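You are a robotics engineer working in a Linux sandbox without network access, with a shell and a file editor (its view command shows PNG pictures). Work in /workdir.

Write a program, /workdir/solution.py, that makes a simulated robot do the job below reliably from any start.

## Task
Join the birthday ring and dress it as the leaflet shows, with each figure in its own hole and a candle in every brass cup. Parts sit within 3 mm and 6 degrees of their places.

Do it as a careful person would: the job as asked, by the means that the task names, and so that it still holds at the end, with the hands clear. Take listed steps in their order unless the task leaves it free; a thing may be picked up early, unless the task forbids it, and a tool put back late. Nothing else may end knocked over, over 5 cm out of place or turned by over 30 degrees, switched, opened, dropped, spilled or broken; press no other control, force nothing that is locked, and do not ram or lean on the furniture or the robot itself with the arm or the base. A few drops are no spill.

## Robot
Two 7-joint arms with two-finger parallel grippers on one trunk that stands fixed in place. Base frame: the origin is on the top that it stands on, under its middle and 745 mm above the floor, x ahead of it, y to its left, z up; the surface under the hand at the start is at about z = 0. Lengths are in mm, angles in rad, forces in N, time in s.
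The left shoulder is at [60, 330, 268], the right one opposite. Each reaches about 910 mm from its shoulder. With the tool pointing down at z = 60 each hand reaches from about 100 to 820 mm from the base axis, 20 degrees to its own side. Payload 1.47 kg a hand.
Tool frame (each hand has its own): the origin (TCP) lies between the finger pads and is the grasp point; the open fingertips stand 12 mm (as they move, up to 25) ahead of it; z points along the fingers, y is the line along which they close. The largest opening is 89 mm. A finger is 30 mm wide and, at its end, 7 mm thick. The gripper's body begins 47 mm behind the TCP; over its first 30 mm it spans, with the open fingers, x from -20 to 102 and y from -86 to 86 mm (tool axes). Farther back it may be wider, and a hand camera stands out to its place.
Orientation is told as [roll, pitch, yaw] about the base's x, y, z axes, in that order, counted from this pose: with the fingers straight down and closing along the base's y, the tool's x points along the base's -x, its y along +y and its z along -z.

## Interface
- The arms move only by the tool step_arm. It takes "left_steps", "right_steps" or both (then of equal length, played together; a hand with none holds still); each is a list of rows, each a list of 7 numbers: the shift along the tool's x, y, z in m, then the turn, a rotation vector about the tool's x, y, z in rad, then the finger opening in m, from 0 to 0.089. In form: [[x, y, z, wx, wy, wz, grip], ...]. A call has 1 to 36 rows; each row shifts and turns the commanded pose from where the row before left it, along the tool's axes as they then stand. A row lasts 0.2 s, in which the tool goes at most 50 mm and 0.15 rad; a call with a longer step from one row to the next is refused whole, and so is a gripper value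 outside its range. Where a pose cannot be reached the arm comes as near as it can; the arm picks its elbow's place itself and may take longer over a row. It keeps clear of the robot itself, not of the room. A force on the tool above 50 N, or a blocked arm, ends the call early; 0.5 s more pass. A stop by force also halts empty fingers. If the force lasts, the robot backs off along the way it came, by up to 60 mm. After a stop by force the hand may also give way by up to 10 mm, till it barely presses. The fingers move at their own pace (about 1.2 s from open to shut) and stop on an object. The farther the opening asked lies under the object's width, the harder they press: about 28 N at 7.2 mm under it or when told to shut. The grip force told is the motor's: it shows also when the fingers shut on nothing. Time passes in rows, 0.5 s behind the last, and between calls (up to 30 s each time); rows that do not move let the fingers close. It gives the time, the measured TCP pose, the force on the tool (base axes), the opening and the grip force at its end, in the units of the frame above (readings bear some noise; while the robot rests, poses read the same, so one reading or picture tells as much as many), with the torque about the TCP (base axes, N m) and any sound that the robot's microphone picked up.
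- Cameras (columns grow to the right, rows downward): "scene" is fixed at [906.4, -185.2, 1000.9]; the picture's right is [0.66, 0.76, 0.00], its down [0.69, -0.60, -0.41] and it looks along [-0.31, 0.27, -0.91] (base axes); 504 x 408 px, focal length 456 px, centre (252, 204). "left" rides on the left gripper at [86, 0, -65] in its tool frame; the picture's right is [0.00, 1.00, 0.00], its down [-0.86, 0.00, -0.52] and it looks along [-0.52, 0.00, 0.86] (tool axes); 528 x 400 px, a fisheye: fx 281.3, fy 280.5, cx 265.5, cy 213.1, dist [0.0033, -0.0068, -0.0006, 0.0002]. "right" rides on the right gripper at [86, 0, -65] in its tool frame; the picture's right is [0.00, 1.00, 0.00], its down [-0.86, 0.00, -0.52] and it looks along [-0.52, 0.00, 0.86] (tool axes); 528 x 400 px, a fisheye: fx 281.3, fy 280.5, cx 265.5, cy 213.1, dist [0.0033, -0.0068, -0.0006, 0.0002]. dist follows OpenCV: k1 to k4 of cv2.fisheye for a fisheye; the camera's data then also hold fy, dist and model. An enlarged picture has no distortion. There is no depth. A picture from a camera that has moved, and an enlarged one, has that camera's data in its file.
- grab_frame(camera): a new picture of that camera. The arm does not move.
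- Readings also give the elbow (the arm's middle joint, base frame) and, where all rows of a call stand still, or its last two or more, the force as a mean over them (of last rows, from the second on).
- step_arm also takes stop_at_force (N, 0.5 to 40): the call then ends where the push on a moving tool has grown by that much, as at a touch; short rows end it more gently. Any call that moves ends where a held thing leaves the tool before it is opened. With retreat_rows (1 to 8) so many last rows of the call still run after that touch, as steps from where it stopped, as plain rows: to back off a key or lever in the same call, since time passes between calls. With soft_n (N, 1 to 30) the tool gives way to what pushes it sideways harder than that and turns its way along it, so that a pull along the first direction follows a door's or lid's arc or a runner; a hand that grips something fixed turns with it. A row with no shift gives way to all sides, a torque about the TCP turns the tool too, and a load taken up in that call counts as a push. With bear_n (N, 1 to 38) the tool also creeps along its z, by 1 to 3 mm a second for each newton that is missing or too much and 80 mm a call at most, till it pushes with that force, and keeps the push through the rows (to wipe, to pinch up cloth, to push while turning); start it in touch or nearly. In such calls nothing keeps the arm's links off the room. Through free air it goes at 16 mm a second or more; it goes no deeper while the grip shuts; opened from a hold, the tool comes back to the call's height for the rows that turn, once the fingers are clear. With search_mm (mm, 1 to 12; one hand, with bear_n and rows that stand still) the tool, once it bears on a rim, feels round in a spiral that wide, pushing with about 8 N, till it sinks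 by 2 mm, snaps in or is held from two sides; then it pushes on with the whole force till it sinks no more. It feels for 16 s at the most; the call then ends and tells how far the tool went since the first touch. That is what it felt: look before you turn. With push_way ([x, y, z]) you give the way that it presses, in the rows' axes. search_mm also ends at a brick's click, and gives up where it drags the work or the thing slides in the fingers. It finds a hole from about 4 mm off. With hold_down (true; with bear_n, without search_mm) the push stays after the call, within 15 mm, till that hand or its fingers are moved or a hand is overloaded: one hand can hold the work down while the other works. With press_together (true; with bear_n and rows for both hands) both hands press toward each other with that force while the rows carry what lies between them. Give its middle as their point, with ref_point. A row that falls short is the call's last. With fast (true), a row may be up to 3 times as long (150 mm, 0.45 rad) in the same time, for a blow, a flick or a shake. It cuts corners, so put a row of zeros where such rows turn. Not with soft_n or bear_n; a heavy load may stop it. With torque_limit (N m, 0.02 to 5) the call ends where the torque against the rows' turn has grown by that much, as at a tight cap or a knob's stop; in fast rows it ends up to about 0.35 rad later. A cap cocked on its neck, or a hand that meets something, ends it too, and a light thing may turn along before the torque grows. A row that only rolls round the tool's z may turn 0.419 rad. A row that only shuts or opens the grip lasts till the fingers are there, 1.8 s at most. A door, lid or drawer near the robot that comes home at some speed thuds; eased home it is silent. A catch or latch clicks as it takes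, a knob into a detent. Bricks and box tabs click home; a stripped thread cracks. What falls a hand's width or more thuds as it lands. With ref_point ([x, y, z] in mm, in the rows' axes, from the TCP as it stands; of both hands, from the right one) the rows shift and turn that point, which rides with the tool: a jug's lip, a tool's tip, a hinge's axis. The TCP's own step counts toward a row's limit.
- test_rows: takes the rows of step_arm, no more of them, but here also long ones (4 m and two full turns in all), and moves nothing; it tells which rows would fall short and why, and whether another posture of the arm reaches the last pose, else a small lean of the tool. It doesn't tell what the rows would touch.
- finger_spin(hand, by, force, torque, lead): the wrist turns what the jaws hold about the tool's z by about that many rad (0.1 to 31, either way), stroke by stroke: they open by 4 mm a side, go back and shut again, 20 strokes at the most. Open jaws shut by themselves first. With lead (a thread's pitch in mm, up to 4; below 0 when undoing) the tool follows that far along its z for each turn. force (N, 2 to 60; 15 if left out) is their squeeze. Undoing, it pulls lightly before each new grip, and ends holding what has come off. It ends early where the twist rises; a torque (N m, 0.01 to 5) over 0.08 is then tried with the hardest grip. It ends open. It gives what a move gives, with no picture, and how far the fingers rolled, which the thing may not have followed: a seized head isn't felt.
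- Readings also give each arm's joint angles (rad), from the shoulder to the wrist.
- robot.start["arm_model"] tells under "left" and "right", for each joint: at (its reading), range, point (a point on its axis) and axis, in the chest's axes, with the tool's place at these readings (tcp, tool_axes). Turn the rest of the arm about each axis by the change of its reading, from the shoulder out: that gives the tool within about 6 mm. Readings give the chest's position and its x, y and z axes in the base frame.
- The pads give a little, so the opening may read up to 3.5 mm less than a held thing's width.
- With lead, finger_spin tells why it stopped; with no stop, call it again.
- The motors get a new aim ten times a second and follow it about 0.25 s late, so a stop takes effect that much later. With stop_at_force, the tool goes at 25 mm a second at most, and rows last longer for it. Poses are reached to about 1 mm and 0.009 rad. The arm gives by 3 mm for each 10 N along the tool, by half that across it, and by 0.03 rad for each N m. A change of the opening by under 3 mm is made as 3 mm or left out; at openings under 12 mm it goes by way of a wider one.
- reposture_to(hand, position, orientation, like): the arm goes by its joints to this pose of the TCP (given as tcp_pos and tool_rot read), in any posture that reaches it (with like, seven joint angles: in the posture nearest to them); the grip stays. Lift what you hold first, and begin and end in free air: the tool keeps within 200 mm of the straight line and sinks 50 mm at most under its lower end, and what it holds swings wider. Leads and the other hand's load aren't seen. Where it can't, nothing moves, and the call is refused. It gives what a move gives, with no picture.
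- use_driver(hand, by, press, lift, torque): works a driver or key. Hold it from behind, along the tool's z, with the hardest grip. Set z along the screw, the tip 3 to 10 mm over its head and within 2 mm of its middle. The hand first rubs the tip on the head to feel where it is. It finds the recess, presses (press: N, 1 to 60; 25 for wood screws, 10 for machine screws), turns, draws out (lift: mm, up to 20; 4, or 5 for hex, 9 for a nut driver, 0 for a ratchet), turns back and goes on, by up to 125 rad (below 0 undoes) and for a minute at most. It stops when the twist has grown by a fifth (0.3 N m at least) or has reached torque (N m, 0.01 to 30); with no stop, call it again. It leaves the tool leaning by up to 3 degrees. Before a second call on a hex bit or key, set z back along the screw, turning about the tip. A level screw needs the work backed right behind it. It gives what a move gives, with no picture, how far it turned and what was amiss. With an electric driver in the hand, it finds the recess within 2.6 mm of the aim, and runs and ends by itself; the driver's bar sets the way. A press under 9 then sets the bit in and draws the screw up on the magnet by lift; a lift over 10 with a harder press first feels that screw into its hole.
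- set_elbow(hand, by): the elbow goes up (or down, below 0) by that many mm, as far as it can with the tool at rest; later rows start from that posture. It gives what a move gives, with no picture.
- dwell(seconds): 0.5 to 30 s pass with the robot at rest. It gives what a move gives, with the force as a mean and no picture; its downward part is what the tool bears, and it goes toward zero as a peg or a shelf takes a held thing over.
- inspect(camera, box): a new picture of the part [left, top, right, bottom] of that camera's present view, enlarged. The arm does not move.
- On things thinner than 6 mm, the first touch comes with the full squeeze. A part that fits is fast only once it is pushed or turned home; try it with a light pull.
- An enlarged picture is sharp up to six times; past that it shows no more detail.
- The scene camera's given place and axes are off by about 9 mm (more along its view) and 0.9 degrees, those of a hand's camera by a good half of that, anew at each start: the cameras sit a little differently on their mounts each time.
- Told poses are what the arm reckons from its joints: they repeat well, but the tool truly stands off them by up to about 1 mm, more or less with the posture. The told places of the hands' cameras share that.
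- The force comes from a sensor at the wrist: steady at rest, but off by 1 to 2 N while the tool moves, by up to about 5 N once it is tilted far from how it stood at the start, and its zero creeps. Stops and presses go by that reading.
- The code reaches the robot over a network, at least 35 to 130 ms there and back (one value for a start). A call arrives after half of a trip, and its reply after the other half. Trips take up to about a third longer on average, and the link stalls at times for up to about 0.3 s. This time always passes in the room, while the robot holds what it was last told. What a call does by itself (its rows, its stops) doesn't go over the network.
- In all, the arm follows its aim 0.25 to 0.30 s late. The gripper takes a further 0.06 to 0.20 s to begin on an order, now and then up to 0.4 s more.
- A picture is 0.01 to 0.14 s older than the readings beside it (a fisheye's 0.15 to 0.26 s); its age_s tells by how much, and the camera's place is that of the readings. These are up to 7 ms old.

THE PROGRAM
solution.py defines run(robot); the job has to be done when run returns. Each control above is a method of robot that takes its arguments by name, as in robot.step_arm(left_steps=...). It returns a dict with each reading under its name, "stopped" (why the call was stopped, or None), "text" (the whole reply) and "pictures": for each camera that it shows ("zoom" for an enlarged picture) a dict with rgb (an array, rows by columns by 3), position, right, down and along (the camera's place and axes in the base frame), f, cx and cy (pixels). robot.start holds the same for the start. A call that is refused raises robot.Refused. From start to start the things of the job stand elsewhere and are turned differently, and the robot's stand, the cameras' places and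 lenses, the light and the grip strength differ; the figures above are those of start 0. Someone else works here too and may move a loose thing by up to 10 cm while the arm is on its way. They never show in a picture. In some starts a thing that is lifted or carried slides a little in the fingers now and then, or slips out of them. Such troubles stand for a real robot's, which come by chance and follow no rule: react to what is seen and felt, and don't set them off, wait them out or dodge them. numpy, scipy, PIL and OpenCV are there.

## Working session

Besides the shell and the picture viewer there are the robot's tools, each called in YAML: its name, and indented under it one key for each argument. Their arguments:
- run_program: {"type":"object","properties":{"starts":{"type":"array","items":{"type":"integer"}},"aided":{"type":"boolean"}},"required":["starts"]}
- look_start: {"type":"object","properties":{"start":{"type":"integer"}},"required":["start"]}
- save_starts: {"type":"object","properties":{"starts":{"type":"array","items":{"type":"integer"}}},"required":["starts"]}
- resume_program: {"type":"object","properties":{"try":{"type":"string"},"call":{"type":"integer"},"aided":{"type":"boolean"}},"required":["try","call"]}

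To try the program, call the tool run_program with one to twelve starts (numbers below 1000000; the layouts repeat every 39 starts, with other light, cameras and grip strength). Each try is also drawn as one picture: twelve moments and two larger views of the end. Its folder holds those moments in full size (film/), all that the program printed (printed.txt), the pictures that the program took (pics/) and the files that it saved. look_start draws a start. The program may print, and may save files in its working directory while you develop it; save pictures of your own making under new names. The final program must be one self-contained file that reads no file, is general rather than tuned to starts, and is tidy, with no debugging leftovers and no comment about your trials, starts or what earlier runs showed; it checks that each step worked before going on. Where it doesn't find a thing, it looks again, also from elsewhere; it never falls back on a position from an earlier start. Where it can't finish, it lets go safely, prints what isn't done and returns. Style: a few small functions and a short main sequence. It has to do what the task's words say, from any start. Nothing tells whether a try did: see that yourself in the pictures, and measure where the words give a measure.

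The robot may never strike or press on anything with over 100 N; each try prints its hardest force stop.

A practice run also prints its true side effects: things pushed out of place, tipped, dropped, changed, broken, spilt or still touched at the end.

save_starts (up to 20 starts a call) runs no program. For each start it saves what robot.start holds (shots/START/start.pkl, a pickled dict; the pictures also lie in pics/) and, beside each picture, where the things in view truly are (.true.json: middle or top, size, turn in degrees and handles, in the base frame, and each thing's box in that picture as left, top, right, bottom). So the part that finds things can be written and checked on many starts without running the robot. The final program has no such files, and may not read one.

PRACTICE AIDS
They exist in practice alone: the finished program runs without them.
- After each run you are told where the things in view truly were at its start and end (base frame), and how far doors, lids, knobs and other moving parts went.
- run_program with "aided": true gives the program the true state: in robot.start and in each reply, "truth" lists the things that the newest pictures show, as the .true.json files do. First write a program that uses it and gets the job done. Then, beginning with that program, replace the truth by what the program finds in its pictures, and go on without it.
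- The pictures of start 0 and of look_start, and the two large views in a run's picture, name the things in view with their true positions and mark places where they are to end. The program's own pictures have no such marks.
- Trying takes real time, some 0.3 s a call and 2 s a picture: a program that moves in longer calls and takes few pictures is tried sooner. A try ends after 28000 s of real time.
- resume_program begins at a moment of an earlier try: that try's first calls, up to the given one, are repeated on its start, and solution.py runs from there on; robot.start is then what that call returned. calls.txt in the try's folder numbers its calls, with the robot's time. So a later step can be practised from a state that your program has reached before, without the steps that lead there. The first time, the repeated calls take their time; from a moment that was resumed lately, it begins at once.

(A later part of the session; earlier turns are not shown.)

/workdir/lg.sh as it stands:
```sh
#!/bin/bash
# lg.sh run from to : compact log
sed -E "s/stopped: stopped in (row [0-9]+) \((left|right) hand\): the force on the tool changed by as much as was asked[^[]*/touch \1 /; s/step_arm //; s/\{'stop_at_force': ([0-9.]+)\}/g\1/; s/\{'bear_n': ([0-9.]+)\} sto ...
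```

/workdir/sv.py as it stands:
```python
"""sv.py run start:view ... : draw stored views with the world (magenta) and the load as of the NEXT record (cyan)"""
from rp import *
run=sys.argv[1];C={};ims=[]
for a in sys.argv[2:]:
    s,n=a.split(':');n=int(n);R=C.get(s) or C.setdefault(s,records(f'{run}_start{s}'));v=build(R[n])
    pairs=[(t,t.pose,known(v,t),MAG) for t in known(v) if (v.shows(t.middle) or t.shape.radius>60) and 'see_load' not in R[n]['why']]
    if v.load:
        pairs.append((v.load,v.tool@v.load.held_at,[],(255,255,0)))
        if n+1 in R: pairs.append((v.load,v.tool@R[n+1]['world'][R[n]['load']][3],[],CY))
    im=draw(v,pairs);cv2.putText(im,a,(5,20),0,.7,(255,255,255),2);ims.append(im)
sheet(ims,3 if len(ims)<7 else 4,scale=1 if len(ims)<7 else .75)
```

run_program:
  starts: [123,133,135,138,140,141,145,147,148,153,122,125]
  aided: true

```text
start 123: the program ran to its end; ended at 1770 s after 772 calls; force stops 0; side effects: none; picture: runs/025_start123/film.png
truly, at the start (base frame, mm): yellow ring quarter middle [561.0, -293.0, 19.0], turned -83.0 degrees; red ring quarter middle [654.0, -165.0, 19.0], turned 10.0 degrees; blue ring quarter middle [654.0, -298.0, 19.0], turned -83.0 degrees; brass candle cup middle [498.0, 34.0, 23.0], turned 53.0 degrees; brass candle cup middle [447.0, 295.0, 23.0], turned 158.0 degrees; brass candle cup middle [625.0, 270.0, 24.0], turned 36.0 degrees; brass candle cup middle [601.0, 339.0, 14.0], turned -151.0 degrees; birthday candle middle [420.0, 94.0, 49.0], turned 90.0 degrees; birthday candle middle [420.0, 148.0, 49.0], turned 90.0 degrees; birthday candle middle [420.0, 202.0, 49.0], turned 90.0 degrees; birthday candle middle [420.0, 256.0, 49.0], turned 90.0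 degrees; turned toadstool figure middle [539.0, 200.0, 38.0], turned 157.0 degrees; turned fir figure middle [674.0, 217.0, 44.0], turned 105.0 degrees; turned acorn figure middle [543.0, 354.0, 30.0], turned -63.0 degrees; turned gnome figure middle [480.0, 159.0, 45.0], turned 68.0 degrees; birthday ring leaflet middle [232.0, -19.0, 133.0], turned 91.0 degrees
truly, at the end (base frame, mm): yellow ring quarter middle [495.0, -120.0, 19.0], turned 180.0 degrees; red ring quarter middle [567.0, -49.0, 19.0], turned -91.0 degrees; blue ring quarter middle [497.0, 22.0, 19.0], turned 0.0 degrees; brass candle cup middle [423.0, -19.0, 31.0], turned 38.0 degrees; brass candle cup middle [465.0, -122.0, 31.0], turned 127.0 degrees; brass candle cup middle [569.0, -79.0, 31.0], turned -22.0 degrees; brass candle cup middle [527.0, 25.0, 31.0], turned 160.0 degrees; birthday candle middle [423.0, -19.0, 71.0], turned 70.0 degrees; birthday candle middle [465.0, -122.0, 71.0], turned 52.0 degrees; birthday candle middle [569.0, -80.0, 71.0], turned 55.0 degrees; birthday candle middle [527.0, 25.0, 71.0], turned 139.0 degrees; turned toadstool figure middle [423.0, -79.0, 46.0], turned 104.0 degrees; turned fir figure middle [526.0, -123.0, 52.0], turned 52.0 degrees; turned acorn figure middle [570.0, -19.0, 47.0], turned -125.0 degrees; turned gnome figure middle [467.0, 25.0, 53.0], turned 50.0 degrees
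Setback: the yellow is not where it was.

start 133: the program ran to its end; ended at 1468 s after 687 calls; force stops 0; side effects: none; picture: runs/025_start133/film.png
truly, at the start (base frame, mm): yellow ring quarter middle [569.0, -265.0, 19.0], turned 90.0 degrees; red ring quarter middle [707.0, -224.0, 19.0], turned -33.0 degrees; blue ring quarter middle [462.0, -238.0, 19.0], turned -70.0 degrees; brass candle cup middle [425.0, 104.0, 23.0], turned 51.0 degrees; brass candle cup middle [618.0, 283.0, 23.0], turned -138.0 degrees; brass candle cup middle [691.0, 283.0, 23.0], turned 147.0 degrees; brass candle cup middle [505.0, 165.0, 23.0], turned -6.0 degrees; birthday candle middle [470.0, 94.0, 49.0], turned 90.0 degrees; birthday candle middle [470.0, 148.0, 49.0], turned 90.0 degrees; birthday candle middle [470.0, 202.0, 49.0], turned 90.0 degrees; birthday candle middle [470.0, 256.0, 49.0], turned 90.0 degrees; turned toadstool figure middle [521.0, 329.0, 29.0], turned -136.0 degrees; turned fir figure middle [701.0, -117.0, 44.0], turned -130.0 degrees; turned acorn figure middle [675.0, 347.0, 30.0], turned 9.0 degrees; turned gnome figure middle [505.0, 276.0, 45.0], turned 171.0 degrees; birthday ring leaflet middle [285.0, -50.0, 133.0], turned 90.0 degrees
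truly, at the end (base frame, mm): yellow ring quarter middle [547.0, -121.0, 19.0], turned -180.0 degrees; red ring quarter middle [616.0, -49.0, 19.0], turned -89.0 degrees; blue ring quarter middle [545.0, 20.0, 19.0], turned 1.0 degrees; brass candle cup middle [472.0, -21.0, 31.0], turned 34.0 degrees; brass candle cup middle [619.0, -80.0, 31.0], turned -167.0 degrees; brass candle cup middle [575.0, 23.0, 31.0], turned 101.0 degrees; brass candle cup middle [517.0, -124.0, 31.0], turned -40.0 degrees; birthday candle middle [472.0, -21.0, 71.0], turned 73.0 degrees; birthday candle middle [517.0, -124.0, 71.0], turned 38.0 degrees; birthday candle middle [619.0, -80.0, 71.0], turned 42.0 degrees; birthday candle middle [575.0, 23.0, 71.0], turned 64.0 degrees; turned toadstool figure middle [473.0, -81.0, 46.0], turned 166.0 degrees; turned fir figure middle [577.0, -123.0, 52.0], turned -94.0 degrees; turned acorn figure middle [619.0, -20.0, 47.0], turned 143.0 degrees; turned gnome figure middle [515.0, 22.0, 53.0], turned 152.0 degrees

start 135: the program ran to its end; ended at 1930 s after 881 calls; force stops 0; side effects: none; picture: runs/025_start135/film.png
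truly, at the start (base frame, mm): yellow ring quarter middle [469.0, -195.0, 19.0], turned -166.0 degrees; red ring quarter middle [675.0, -307.0, 19.0], turned 54.0 degrees; blue ring quarter middle [383.0, -344.0, 19.0], turned 168.0 degrees; brass candle cup middle [615.0, 61.0, 23.0], turned -65.0 degrees; brass candle cup middle [480.0, 349.0, 14.0], turned 68.0 degrees; brass candle cup middle [469.0, 217.0, 23.0], turned 20.0 degrees; brass candle cup middle [460.0, 293.0, 23.0], turned 111.0 degrees; birthday candle middle [420.0, 94.0, 49.0], turned 90.0 degrees; birthday candle middle [420.0, 148.0, 49.0], turned 90.0 degrees; birthday candle middle [420.0, 202.0, 49.0], turned 90.0 degrees; birthday candle middle [420.0, 256.0, 49.0], turned 90.0 degrees; turned toadstool figure middle [577.0, 302.0, 38.0], turned 150.0 degrees; turned fir figure middle [495.0, 21.0, 44.0], turned 26.0 degrees; turned acorn figure middle [547.0, 235.0, 39.0], turned 87.0 degrees; turned gnome figure middle [653.0, 188.0, 45.0], turned -45.0 degrees; birthday ring leaflet middle [251.0, -3.0, 133.0], turned 91.0 degrees
truly, at the end (base frame, mm): yellow ring quarter middle [495.0, -119.0, 19.0], turned 180.0 degrees; red ring quarter middle [566.0, -49.0, 19.0], turned -90.0 degrees; blue ring quarter middle [495.0, 21.0, 19.0], turned 0.0 degrees; brass candle cup middle [422.0, -18.0, 31.0], turned -83.0 degrees; brass candle cup middle [526.0, 23.0, 31.0], turned 41.0 degrees; brass candle cup middle [465.0, -121.0, 31.0], turned 6.0 degrees; brass candle cup middle [568.0, -80.0, 31.0], turned 54.0 degrees; birthday candle middle [422.0, -19.0, 71.0], turned 82.0 degrees; birthday candle middle [465.0, -121.0, 71.0], turned 51.0 degrees; birthday candle middle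 [569.0, -80.0, 71.0], turned 108.0 degrees; birthday candle middle [525.0, 23.0, 71.0], turned 37.0 degrees; turned toadstool figure middle [422.0, -79.0, 46.0], turned 77.0 degrees; turned fir figure middle [526.0, -122.0, 52.0], turned -59.0 degrees; turned acorn figure middle [568.0, -19.0, 47.0], turned 55.0 degrees; turned gnome figure middle [466.0, 24.0, 53.0], turned -96.0 degrees
Setback: the yellow has slipped.
Setback: the cup has slipped.

start 138: the program ran to its end; ended at 1512 s after 724 calls; force stops 0; side effects: none; picture: runs/025_start138/film.png
truly, at the start (base frame, mm): yellow ring quarter middle [453.0, -296.0, 19.0], turned 69.0 degrees; red ring quarter middle [595.0, -194.0, 19.0], turned -27.0 degrees; blue ring quarter middle [591.0, -27.0, 19.0], turned 114.0 degrees; brass candle cup middle [587.0, 102.0, 23.0], turned -77.0 degrees; brass candle cup middle [411.0, 290.0, 23.0], turned -84.0 degrees; brass candle cup middle [589.0, 253.0, 23.0], turned -72.0 degrees; brass candle cup middle [512.0, 320.0, 23.0], turned 20.0 degrees; birthday candle middle [370.0, 144.0, 49.0], turned 90.0 degrees; birthday candle middle [370.0, 198.0, 49.0], turned 90.0 degrees; birthday candle middle [370.0, 252.0, 49.0], turned 90.0 degrees; birthday candle middle [370.0, 306.0, 49.0], turned 90.0 degrees; turned toadstool figure middle [412.0, 241.0, 38.0], turned -168.0 degrees; turned fir figure middle [323.0, 237.0, 44.0], turned 89.0 degrees; turned acorn figure middle [596.0, 355.0, 39.0], turned 97.0 degrees; turned gnome figure middle [494.0, 384.0, 36.0], turned -132.0 degrees; birthday ring leaflet middle [188.0, -52.0, 133.0], turned 89.0 degrees
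truly, at the end (base frame, mm): yellow ring quarter middle [446.0, -70.0, 19.0], turned -180.0 degrees; red ring quarter middle [516.0, 1.0, 19.0], turned -90.0 degrees; blue ring quarter middle [445.0, 71.0, 19.0], turned 1.0 degrees; brass candle cup middle [372.0, 30.0, 31.0], turned -112.0 degrees; brass candle cup middle [415.0, -73.0, 31.0], turned -109.0 degrees; brass candle cup middle [519.0, -29.0, 31.0], turned -126.0 degrees; brass candle cup middle [476.0, 75.0, 31.0], turned -19.0 degrees; birthday candle middle [372.0, 30.0, 71.0], turned 70.0 degrees; birthday candle middle [414.0, -73.0, 71.0], turned 82.0 degrees; birthday candle middle [520.0, -29.0, 71.0], turned 29.0 degrees; birthday candle middle [476.0, 75.0, 71.0], turned 55.0 degrees; turned toadstool figure middle [372.0, -31.0, 46.0], turned 166.0 degrees; turned fir figure middle [476.0, -72.0, 52.0], turned 34.0 degrees; turned acorn figure middle [519.0, 31.0, 47.0], turned 41.0 degrees; turned gnome figure middle [415.0, 73.0, 53.0], turned 173.0 degrees

start 140: the program ran to its end; ended at 1465 s after 692 calls; force stops 0; side effects: none; picture: runs/025_start140/film.png
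truly, at the start (base frame, mm): yellow ring quarter middle [569.0, -315.0, 19.0], turned 90.0 degrees; red ring quarter middle [709.0, -175.0, 19.0], turned -133.0 degrees; blue ring quarter middle [461.0, -375.0, 19.0], turned -56.0 degrees; brass candle cup middle [538.0, -53.0, 23.0], turned 155.0 degrees; brass candle cup middle [622.0, 132.0, 24.0], turned -24.0 degrees; brass candle cup middle [534.0, 289.0, 14.0], turned -16.0 degrees; brass candle cup middle [674.0, 227.0, 24.0], turned -77.0 degrees; birthday candle middle [470.0, 44.0, 49.0], turned 90.0 degrees; birthday candle middle [470.0, 98.0, 49.0], turned 90.0 degrees; birthday candle middle [470.0, 152.0, 49.0], turned 90.0 degrees; birthday candle middle [470.0, 206.0, 49.0], turned 90.0 degrees; turned toadstool figure middle [682.0, 124.0, 38.0], turned 139.0 degrees; turned fir figure middle [450.0, -207.0, 44.0], turned -155.0 degrees; turned acorn figure middle [527.0, 220.0, 39.0], turned 62.0 degrees; turned gnome figure middle [478.0, 269.0, 45.0], turned -171.0 degrees; birthday ring leaflet middle [285.0, -100.0, 133.0], turned 90.0 degrees
truly, at the end (base frame, mm): yellow ring quarter middle [546.0, -170.0, 19.0], turned 180.0 degrees; red ring quarter middle [616.0, -100.0, 19.0], turned -90.0 degrees; blue ring quarter middle [545.0, -30.0, 19.0], turned 0.0 degrees; brass candle cup middle [515.0, -173.0, 31.0], turned 121.0 degrees; brass candle cup middle [473.0, -70.0, 31.0], turned -65.0 degrees; brass candle cup middle [575.0, -27.0, 31.0], turned -48.0 degrees; brass candle cup middle [618.0, -131.0, 31.0], turned -141.0 degrees; birthday candle middle [473.0, -70.0, 71.0], turned 77.0 degrees; birthday candle middle [514.0, -173.0, 71.0], turned 40.0 degrees; birthday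 candle middle [618.0, -131.0, 71.0], turned 45.0 degrees; birthday candle middle [575.0, -27.0, 71.0], turned 41.0 degrees; turned toadstool figure middle [472.0, -131.0, 46.0], turned 83.0 degrees; turned fir figure middle [576.0, -173.0, 52.0], turned -143.0 degrees; turned acorn figure middle [619.0, -70.0, 47.0], turned -8.0 degrees; turned gnome figure middle [516.0, -27.0, 53.0], turned 159.0 degrees

start 141: the program ran to its end; ended at 1520 s after 694 calls; force stops 0; side effects: none; picture: runs/025_start141/film.png
truly, at the start (base frame, mm): yellow ring quarter middle [649.0, -216.0, 19.0], turned 172.0 degrees; red ring quarter middle [665.0, -374.0, 19.0], turned -114.0 degrees; blue ring quarter middle [430.0, -439.0, 19.0], turned -88.0 degrees; brass candle cup middle [536.0, 39.0, 24.0], turned 132.0 degrees; brass candle cup middle [636.0, 51.0, 23.0], turned 56.0 degrees; brass candle cup middle [475.0, 204.0, 23.0], turned -113.0 degrees; brass candle cup middle [600.0, 156.0, 25.0], turned 90.0 degrees; birthday candle middle [420.0, -6.0, 49.0], turned 90.0 degrees; birthday candle middle [420.0, 48.0, 49.0], turned 90.0 degrees; birthday candle middle [420.0, 102.0, 49.0], turned 90.0 degrees; birthday candle middle [420.0, 156.0, 49.0], turned 90.0 degrees; turned toadstool figure middle [467.0, 83.0, 38.0], turned 142.0 degrees; turned fir figure middle [389.0, 204.0, 44.0], turned -111.0 degrees; turned acorn figure middle [575.0, 254.0, 30.0], turned -54.0 degrees; turned gnome figure middle [652.0, 192.0, 45.0], turned -156.0 degrees; birthday ring leaflet middle [246.0, -54.0, 133.0], turned 93.0 degrees
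truly, at the end (base frame, mm): yellow ring quarter middle [495.0, -221.0, 19.0], turned -180.0 degrees; red ring quarter middle [566.0, -150.0, 19.0], turned -90.0 degrees; blue ring quarter middle [494.0, -80.0, 19.0], turned 1.0 degrees; brass candle cup middle [421.0, -120.0, 31.0], turned 97.0 degrees; brass candle cup middle [465.0, -224.0, 31.0], turned 11.0 degrees; brass candle cup middle [524.0, -77.0, 31.0], turned -162.0 degrees; brass candle cup middle [568.0, -180.0, 31.0], turned 95.0 degrees; birthday candle middle [421.0, -120.0, 71.0], turned 71.0 degrees; birthday candle middle [465.0, -225.0, 71.0], turned 54.0 degrees; birthday candle middle [568.0, -180.0, 71.0], turned 43.0 degrees; birthday candle middle [524.0, -76.0, 71.0], turned 45.0 degrees; turned toadstool figure middle [421.0, -181.0, 46.0], turned 98.0 degrees; turned fir figure middle [525.0, -224.0, 52.0], turned 173.0 degrees; turned acorn figure middle [568.0, -120.0, 47.0], turned -98.0 degrees; turned gnome figure middle [464.0, -77.0, 53.0], turned 150.0 degrees
Setback: the left camera cannot make out the green quarter.

start 145: the program ran to its end; ended at 1445 s after 694 calls; force stops 0; side effects: none; picture: runs/025_start145/film.png
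truly, at the start (base frame, mm): yellow ring quarter middle [594.0, -356.0, 19.0], turned 111.0 degrees; red ring quarter middle [726.0, -387.0, 19.0], turned -116.0 degrees; blue ring quarter middle [460.0, -268.0, 19.0], turned 58.0 degrees; brass candle cup middle [658.0, -46.0, 23.0], turned 155.0 degrees; brass candle cup middle [680.0, 264.0, 23.0], turned 50.0 degrees; brass candle cup middle [530.0, 286.0, 14.0], turned -119.0 degrees; brass candle cup middle [675.0, 209.0, 24.0], turned -85.0 degrees; birthday candle middle [470.0, 44.0, 49.0], turned 90.0 degrees; birthday candle middle [470.0, 98.0, 49.0], turned 90.0 degrees; birthday candle middle [470.0, 152.0, 49.0], turned 90.0 degrees; birthday candle middle [470.0, 206.0, 49.0], turned 90.0 degrees; turned toadstool figure middle [591.0, 282.0, 29.0], turned -90.0 degrees; turned fir figure middle [436.0, 255.0, 44.0], turned 140.0 degrees; turned acorn figure middle [591.0, 207.0, 39.0], turned 136.0 degrees; turned gnome figure middle [704.0, 117.0, 45.0], turned -161.0 degrees; birthday ring leaflet middle [285.0, -100.0, 133.0], turned 90.0 degrees
truly, at the end (base frame, mm): yellow ring quarter middle [546.0, -170.0, 19.0], turned -180.0 degrees; red ring quarter middle [617.0, -99.0, 19.0], turned -90.0 degrees; blue ring quarter middle [546.0, -29.0, 19.0], turned 0.0 degrees; brass candle cup middle [473.0, -69.0, 31.0], turned 173.0 degrees; brass candle cup middle [620.0, -130.0, 31.0], turned -26.0 degrees; brass candle cup middle [576.0, -27.0, 31.0], turned -155.0 degrees; brass candle cup middle [516.0, -173.0, 31.0], turned -157.0 degrees; birthday candle middle [473.0, -69.0, 71.0], turned 66.0 degrees; birthday candle middle [516.0, -174.0, 71.0], turned 44.0 degrees; birthday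 candle middle [620.0, -130.0, 71.0], turned 45.0 degrees; birthday candle middle [576.0, -28.0, 71.0], turned 78.0 degrees; turned toadstool figure middle [473.0, -130.0, 46.0], turned -164.0 degrees; turned fir figure middle [576.0, -173.0, 52.0], turned 163.0 degrees; turned acorn figure middle [620.0, -69.0, 47.0], turned 87.0 degrees; turned gnome figure middle [516.0, -27.0, 53.0], turned 155.0 degrees

start 147: the program ran to its end; ended at 1625 s after 735 calls; force stops 0; side effects: none; picture: runs/025_start147/film.png
truly, at the start (base frame, mm): yellow ring quarter middle [513.0, -367.0, 19.0], turned 88.0 degrees; red ring quarter middle [635.0, -350.0, 19.0], turned -144.0 degrees; blue ring quarter middle [424.0, -315.0, 19.0], turned 90.0 degrees; brass candle cup middle [467.0, 14.0, 23.0], turned 21.0 degrees; brass candle cup middle [654.0, 212.0, 23.0], turned 110.0 degrees; brass candle cup middle [648.0, 266.0, 23.0], turned 72.0 degrees; brass candle cup middle [479.0, 144.0, 23.0], turned -54.0 degrees; birthday candle middle [420.0, 44.0, 49.0], turned 90.0 degrees; birthday candle middle [420.0, 98.0, 49.0], turned 90.0 degrees; birthday candle middle [420.0, 152.0, 49.0], turned 90.0 degrees; birthday candle middle [420.0, 206.0, 49.0], turned 90.0 degrees; turned toadstool figure middle [541.0, 258.0, 38.0], turned 17.0 degrees; turned fir figure middle [546.0, 44.0, 44.0], turned 153.0 degrees; turned acorn figure middle [598.0, 256.0, 39.0], turned 179.0 degrees; turned gnome figure middle [545.0, 137.0, 45.0], turned -54.0 degrees; birthday ring leaflet middle [238.0, -162.0, 133.0], turned 89.0 degrees
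truly, at the end (base frame, mm): yellow ring quarter middle [496.0, -170.0, 19.0], turned 180.0 degrees; red ring quarter middle [566.0, -100.0, 19.0], turned -90.0 degrees; blue ring quarter middle [496.0, -29.0, 19.0], turned -1.0 degrees; brass candle cup middle [422.0, -69.0, 31.0], turned 10.0 degrees; brass candle cup middle [569.0, -130.0, 31.0], turned 51.0 degrees; brass candle cup middle [526.0, -27.0, 31.0], turned 23.0 degrees; brass candle cup middle [465.0, -173.0, 31.0], turned -80.0 degrees; birthday candle middle [421.0, -69.0, 71.0], turned 78.0 degrees; birthday candle middle [466.0, -173.0, 71.0], turned 41.0 degrees; birthday candle middle [569.0, -130.0, 71.0], turned 102.0 degrees; birthday candle middle [526.0, -26.0, 71.0], turned 97.0 degrees; turned toadstool figure middle [422.0, -129.0, 46.0], turned -46.0 degrees; turned fir figure middle [526.0, -173.0, 52.0], turned 116.0 degrees; turned acorn figure middle [569.0, -70.0, 47.0], turned 137.0 degrees; turned gnome figure middle [466.0, -26.0, 53.0], turned -98.0 degrees

start 148: the program ran to its end; ended at 1460 s after 679 calls; force stops 0; side effects: none; picture: runs/025_start148/film.png
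truly, at the start (base frame, mm): yellow ring quarter middle [606.0, 22.0, 19.0], turned 23.0 degrees; red ring quarter middle [595.0, -284.0, 19.0], turned -9.0 degrees; blue ring quarter middle [348.0, -223.0, 19.0], turned 83.0 degrees; brass candle cup middle [509.0, 130.0, 23.0], turned -126.0 degrees; brass candle cup middle [440.0, 400.0, 14.0], turned 109.0 degrees; brass candle cup middle [425.0, 316.0, 23.0], turned -119.0 degrees; brass candle cup middle [585.0, 283.0, 23.0], turned 138.0 degrees; birthday candle middle [370.0, 144.0, 49.0], turned 90.0 degrees; birthday candle middle [370.0, 198.0, 49.0], turned 90.0 degrees; birthday candle middle [370.0, 252.0, 49.0], turned 90.0 degrees; birthday candle middle [370.0, 306.0, 49.0], turned 90.0 degrees; turned toadstool figure middle [505.0, 397.0, 29.0], turned 43.0 degrees; turned fir figure middle [335.0, 352.0, 44.0], turned -139.0 degrees; turned acorn figure middle [567.0, 356.0, 39.0], turned 165.0 degrees; turned gnome figure middle [410.0, 197.0, 45.0], turned 78.0 degrees; green ring quarter middle [375.0, 0.0, 19.0], turned 90.0 degrees
truly, at the end (base frame, mm): yellow ring quarter middle [448.0, -71.0, 19.0], turned -180.0 degrees; red ring quarter middle [517.0, 0.0, 19.0], turned -90.0 degrees; blue ring quarter middle [446.0, 70.0, 19.0], turned 0.0 degrees; brass candle cup middle [373.0, 30.0, 31.0], turned -155.0 degrees; brass candle cup middle [477.0, 73.0, 31.0], turned 77.0 degrees; brass candle cup middle [418.0, -74.0, 31.0], turned -152.0 degrees; brass candle cup middle [520.0, -30.0, 31.0], turned 83.0 degrees; birthday candle middle [373.0, 30.0, 71.0], turned 77.0 degrees; birthday candle middle [418.0, -74.0, 71.0], turned 82.0 degrees; birthday candle middle [520.0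, -31.0, 71.0], turned 44.0 degrees; birthday candle middle [477.0, 73.0, 71.0], turned 79.0 degrees; turned toadstool figure middle [374.0, -31.0, 46.0], turned -22.0 degrees; turned fir figure middle [478.0, -73.0, 52.0], turned 127.0 degrees; turned acorn figure middle [519.0, 31.0, 47.0], turned 116.0 degrees; turned gnome figure middle [416.0, 72.0, 53.0], turned 66.0 degrees

start 153: the program ran to its end; ended at 1788 s after 789 calls; force stops 0; side effects: none; picture: runs/025_start153/film.png
truly, at the start (base frame, mm): yellow ring quarter middle [519.0, -315.0, 19.0], turned 90.0 degrees; red ring quarter middle [638.0, -287.0, 19.0], turned 113.0 degrees; blue ring quarter middle [428.0, -354.0, 19.0], turned -93.0 degrees; brass candle cup middle [672.0, 35.0, 23.0], turned -134.0 degrees; brass candle cup middle [480.0, 165.0, 23.0], turned 4.0 degrees; brass candle cup middle [544.0, 285.0, 14.0], turned -69.0 degrees; brass candle cup middle [648.0, 197.0, 23.0], turned 101.0 degrees; birthday candle middle [420.0, 44.0, 49.0], turned 90.0 degrees; birthday candle middle [420.0, 98.0, 49.0], turned 90.0 degrees; birthday candle middle [420.0, 152.0, 49.0], turned 90.0 degrees; birthday candle middle [420.0, 206.0, 49.0], turned 90.0 degrees; turned toadstool figure middle [557.0, 228.0, 38.0], turned 42.0 degrees; turned fir figure middle [373.0, 238.0, 44.0], turned -176.0 degrees; turned acorn figure middle [623.0, 268.0, 39.0], turned 39.0 degrees; turned gnome figure middle [464.0, 279.0, 36.0], turned -170.0 degrees; green ring quarter middle [425.0, -100.0, 19.0], turned 90.0 degrees
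truly, at the end (base frame, mm): yellow ring quarter middle [498.0, -168.0, 19.0], turned -179.0 degrees; red ring quarter middle [567.0, -96.0, 19.0], turned -88.0 degrees; blue ring quarter middle [494.0, -27.0, 19.0], turned 1.0 degrees; brass candle cup middle [467.0, -171.0, 31.0], turned -179.0 degrees; brass candle cup middle [422.0, -68.0, 31.0], turned -34.0 degrees; brass candle cup middle [525.0, -24.0, 31.0], turned -110.0 degrees; brass candle cup middle [571.0, -126.0, 31.0], turned 37.0 degrees; birthday candle middle [422.0, -68.0, 71.0], turned 73.0 degrees; birthday candle middle [467.0, -171.0, 71.0], turned 38.0 degrees; birthday candle middle [571.0, -126.0, 71.0], turned 82.0 degrees; birthday candle middle [525.0, -24.0, 71.0], turned 93.0 degrees; turned toadstool figure middle [423.0, -128.0, 46.0], turned -23.0 degrees; turned fir figure middle [528.0, -170.0, 52.0], turned -175.0 degrees; turned acorn figure middle [568.0, -66.0, 47.0], turned 61.0 degrees; turned gnome figure middle [464.0, -25.0, 53.0], turned 172.0 degrees
Setback: the acorn has slipped.

start 122: the program ran to its end; ended at 1382 s after 660 calls; force stops 0; side effects: none; picture: runs/025_start122/film.png
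truly, at the start (base frame, mm): yellow ring quarter middle [567.0, -303.0, 19.0], turned 88.0 degrees; red ring quarter middle [694.0, -189.0, 19.0], turned -37.0 degrees; blue ring quarter middle [432.0, -185.0, 19.0], turned -97.0 degrees; brass candle cup middle [728.0, 11.0, 23.0], turned 172.0 degrees; brass candle cup middle [650.0, 198.0, 25.0], turned 90.0 degrees; brass candle cup middle [514.0, 224.0, 23.0], turned -67.0 degrees; brass candle cup middle [596.0, 340.0, 23.0], turned 52.0 degrees; birthday candle middle [470.0, 144.0, 49.0], turned 90.0 degrees; birthday candle middle [470.0, 198.0, 49.0], turned 90.0 degrees; birthday candle middle [470.0, 252.0, 49.0], turned 90.0 degrees; birthday candle middle [470.0, 306.0, 49.0], turned 90.0 degrees; turned toadstool figure middle [627.0, 401.0, 29.0], turned 171.0 degrees; turned fir figure middle [711.0, -84.0, 44.0], turned 87.0 degrees; turned acorn figure middle [515.0, 386.0, 30.0], turned -147.0 degrees; turned gnome figure middle [591.0, 222.0, 45.0], turned -166.0 degrees; birthday ring leaflet middle [285.0, 0.0, 133.0], turned 90.0 degrees
truly, at the end (base frame, mm): yellow ring quarter middle [547.0, -71.0, 19.0], turned 180.0 degrees; red ring quarter middle [618.0, -1.0, 19.0], turned -91.0 degrees; blue ring quarter middle [548.0, 69.0, 19.0], turned 0.0 degrees; brass candle cup middle [516.0, -73.0, 31.0], turned -143.0 degrees; brass candle cup middle [620.0, -32.0, 31.0], turned 65.0 degrees; brass candle cup middle [474.0, 30.0, 31.0], turned -98.0 degrees; brass candle cup middle [578.0, 71.0, 31.0], turned 23.0 degrees; birthday candle middle [474.0, 30.0, 71.0], turned 78.0 degrees; birthday candle middle [516.0, -73.0, 71.0], turned 48.0 degrees; birthday candle middle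 [620.0, -31.0, 71.0], turned 63.0 degrees; birthday candle middle [579.0, 71.0, 71.0], turned 82.0 degrees; turned toadstool figure middle [474.0, -31.0, 46.0], turned 80.0 degrees; turned fir figure middle [577.0, -73.0, 52.0], turned 59.0 degrees; turned acorn figure middle [621.0, 28.0, 47.0], turned 180.0 degrees; turned gnome figure middle [518.0, 72.0, 53.0], turned 176.0 degrees

start 125: the program ran to its end; ended at 1639 s after 760 calls; force stops 0; side effects: none; picture: runs/025_start125/film.png
truly, at the start (base frame, mm): yellow ring quarter middle [554.0, -356.0, 19.0], turned -94.0 degrees; red ring quarter middle [701.0, -355.0, 19.0], turned -120.0 degrees; blue ring quarter middle [453.0, -420.0, 19.0], turned -96.0 degrees; brass candle cup middle [565.0, -18.0, 23.0], turned -154.0 degrees; brass candle cup middle [694.0, 95.0, 23.0], turned 110.0 degrees; brass candle cup middle [598.0, 218.0, 23.0], turned -165.0 degrees; brass candle cup middle [526.0, 174.0, 23.0], turned -118.0 degrees; birthday candle middle [470.0, 44.0, 49.0], turned 90.0 degrees; birthday candle middle [470.0, 98.0, 49.0], turned 90.0 degrees; birthday candle middle [470.0, 152.0, 49.0], turned 90.0 degrees; birthday candle middle [470.0, 206.0, 49.0], turned 90.0 degrees; turned toadstool figure middle [685.0, 259.0, 38.0], turned -150.0 degrees; turned fir figure middle [461.0, -205.0, 44.0], turned 176.0 degrees; turned acorn figure middle [490.0, 256.0, 39.0], turned 176.0 degrees; turned gnome figure middle [583.0, 269.0, 45.0], turned -39.0 degrees; birthday ring leaflet middle [303.0, -49.0, 133.0], turned 89.0 degrees
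truly, at the end (base frame, mm): yellow ring quarter middle [547.0, -168.0, 19.0], turned -178.0 degrees; red ring quarter middle [616.0, -95.0, 19.0], turned -89.0 degrees; blue ring quarter middle [544.0, -27.0, 19.0], turned 1.0 degrees; brass candle cup middle [517.0, -172.0, 31.0], turned -155.0 degrees; brass candle cup middle [619.0, -125.0, 31.0], turned 129.0 degrees; brass candle cup middle [574.0, -23.0, 31.0], turned 162.0 degrees; brass candle cup middle [471.0, -69.0, 31.0], turned -147.0 degrees; birthday candle middle [472.0, -69.0, 71.0], turned 79.0 degrees; birthday candle middle [517.0, -172.0, 71.0], turned 43.0 degrees; birthday candle middle [619.0, -125.0, 71.0], turned 35.0 degrees; birthday candle middle [574.0, -23.0, 71.0], turned 46.0 degrees; turned toadstool figure middle [472.0, -130.0, 46.0], turned 143.0 degrees; turned fir figure middle [577.0, -170.0, 52.0], turned 176.0 degrees; turned acorn figure middle [618.0, -65.0, 47.0], turned 126.0 degrees; turned gnome figure middle [514.0, -25.0, 53.0], turned -65.0 degrees
Setback: the cup is not where it was.
```

```bash
cd /workdir && export OMP_NUM_THREADS=1 && ./lg.sh 025_start141 1 3; for s in 135 153; do ./lg.sh 025_start$s | grep -B3 -A5 'SETBACK' | cut -c1-190; done; grep -h 'fell short\|pressed False\|rest failed\|fills False\|shim\|hud' runs/025*/log.txt | cut -c1-150; python3 e50.py 024 2>&1 | tail -1; cp tmp/a.png tmp/b.png; python3 sv.py 025 141:1 141:2 141:3 141:4 141:5 141:6
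```

```text
 56 c23 v6 !! SETBACK in calibrate the left camera cannot make out the green quarter q=0.16
 138 c57 v16 calibrated [416.0,-150.7,9.0] t0 h179.9 [err [-0.3,-0.8,0] T0] [[3.7,-5.4,-3.7,0.1,0.1,-0.6],[-3.1,4.2,8.6,-0.7,-0.1,0.1]]
 238 c90 v30 find cup [531.4,38.3,8.1] t15 h21.1 [err [-1.1,0.2,-2.1] T7]
 323 c118 v35 == advance yellow green
 351 c130 v38 locate yellow [472.8,-203.1,8.9] t0 h-75.4 q=0.93 [err [1.8,0.3,-0.1] T0]
 351 c130 v38 plan yellow 1 left cost 1.2 lean 0 phi -0 w44.0 d[-1. 0. 5.] 0s
 370 c139 v39 !! SETBACK in step the yellow has slipped q=0.63
 370 c139 v39 put_away
 371 c140 v39 {} stopped: stopped in row 1 (left hand): the held thing left the tool; the commanded pose is now the measured one [472.1,-201.8,69.0] [-0.1,0.1,-0.4] 0.0 
 371 c140 v39 !! SETBACK in step the yellow has slipped q=0.63
 476 c177 v53 find yellow [469.0,-204.3,9.2] t0 h-74.4 [err [1.8,0,0.2] T0]
 476 c177 v53 survey 21s board [525.4,-50.8,0] t0 h0.1 leaflet [344.4,-2.3,0] t0 h0.9
 508 c188 v56 ring 3 [2.4,0.2,0.1,0,0,0.3] q=0.89
 508 c188 v56 == advance yellow green
 536 c198 v59 locate yellow [469.3,-204.0,9.0] t0 h-74.3 q=0.93 [err [2.1,0.4,0] T0]
--
 771 c326 v90 plan cup 24 left cost 1.6 lean 0 phi -0 w19.5 d[ 0. 0. 17.] 0s
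 782 c333 v91 took cup [0,0.1,0,0,0,0] q=0.92 gap 20.4
 784 c334 v91 {} stopped: stopped in row 8 (left hand): the held thing left the tool; the commanded pose is now the measured one [448.0,-8.8,91.1] [0.6,0.2,-0.8] 0.0 
 784 c334 v91 !! SETBACK in step the cup has slipped q=0.92
 920 c380 v108 locate cup [522.7,23.5,25.3] t30 h-123.9 q=0.86 [err [-1.1,-0.5,0.6] T30]
 920 c380 v108 find cup [522.7,23.5,25.3] t30 h-123.9 [err [-1.1,-0.5,0.6] T30]
 920 c380 v108 survey 36s board [525.7,-50.9,0] t0 h0.2 leaflet [344.5,-2.2,0] t0 h1.0
 951 c392 v111 ring 3 [1.7,0.3,-0.1,0,0,0] q=0.88
 951 c392 v111 == advance cup green
 1045 c465 v119 plan acorn 24 left cost 0.5 lean 0 phi -0 w30.0 d[ 0. 0. 28.] 0s
 1056 c472 v120 took acorn [-0.1,0.1,0,0,0,0] q=0.94 gap 30.4
 1057 c473 v120 {} stopped: stopped in row 1 (left hand): the held thing left the tool; the commanded pose is now the measured one [623.4,268.4,95.0] [0,0,0] 0.0 
 1057 c473 v120 !! SETBACK in step the acorn has slipped q=0.94
 1195 c518 v137 locate acorn [587.8,271.4,11.4] t83 h-82.2 q=0.87 [err [0.5,-0.6,-0.2] T84]
 1195 c518 v137 find acorn [587.8,271.4,11.4] t83 h-82.2 [err [0.5,-0.6,-0.2] T84]
 1195 c518 v137 survey 34s board [525.3,-100.1,0] t0 h0.1 leaflet [328.6,-146.8,0] t0 h-2.9
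 1225 c529 v140 ring 3 [-1.0,0.2,-0.1,0,0,0] q=0.90
 1225 c529 v140 fills False cup yellow [-1.1,-1.5,-2.8] t13 h0.0 q=0.72 [err [-2.7,1.6,-2.4] T0]
   846 c361 v104   fills False cup yellow [-0.6, -1.5, -2.5] t10 h-0.0 q=0.69 [err [-0.2, 0.3, -2.0] true tilt 0]
   718 c292 v80   pressed False [0.4, 0.7, 19.4]
   598 c255 v67   pressed False [1.0, 0.5, 11.1]
   933 c424 v110   fills False cup yellow [-0.0, -0.2, -2.4] t6 h0.0 q=0.73 [err [-1.5, 1.3, -2.0] true tilt 0]
  1309 c601 v149    fell short left [-0.55, -0.68, -6.1, -0.0, 0.0, 0.0] [1.04, 0.9, -0.19, 1.0, 0.16, 1.25, -2.65]
   767 c321 v83   fills False cup yellow [-0.3, -0.3, -3.1] t7 h0.0 q=0.72 [err [-0.9, 0.3, -2.4] true tilt 0]
   936 c408 v104   fills False cup yellow [-0.3, -0.3, -2.7] t8 h0.0 q=0.73 [err [-0.9, 1.5, -2.1] true tilt 0]
   751 c320 v84   fills False cup yellow [-0.4, -0.6, -2.6] t9 h0.0 q=0.72 [err [-2.0, 0.9, -2.1] true tilt 0]
  1225 c529 v140   fills False cup yellow [-1.1, -1.5, -2.8] t13 h0.0 q=0.72 [err [-2.7, 1.6, -2.4] true tilt 0]
  1439 c620 v161   fills False cup yellow [-0.4, -0.6, -2.4] t9 h0.0 q=0.73 [err [-2.1, 0.6, -2.0] true tilt 0]
[3, 5, 6, 8, 16, 18, 21, 23, 24, 28, 30, 31, 36] 13
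```

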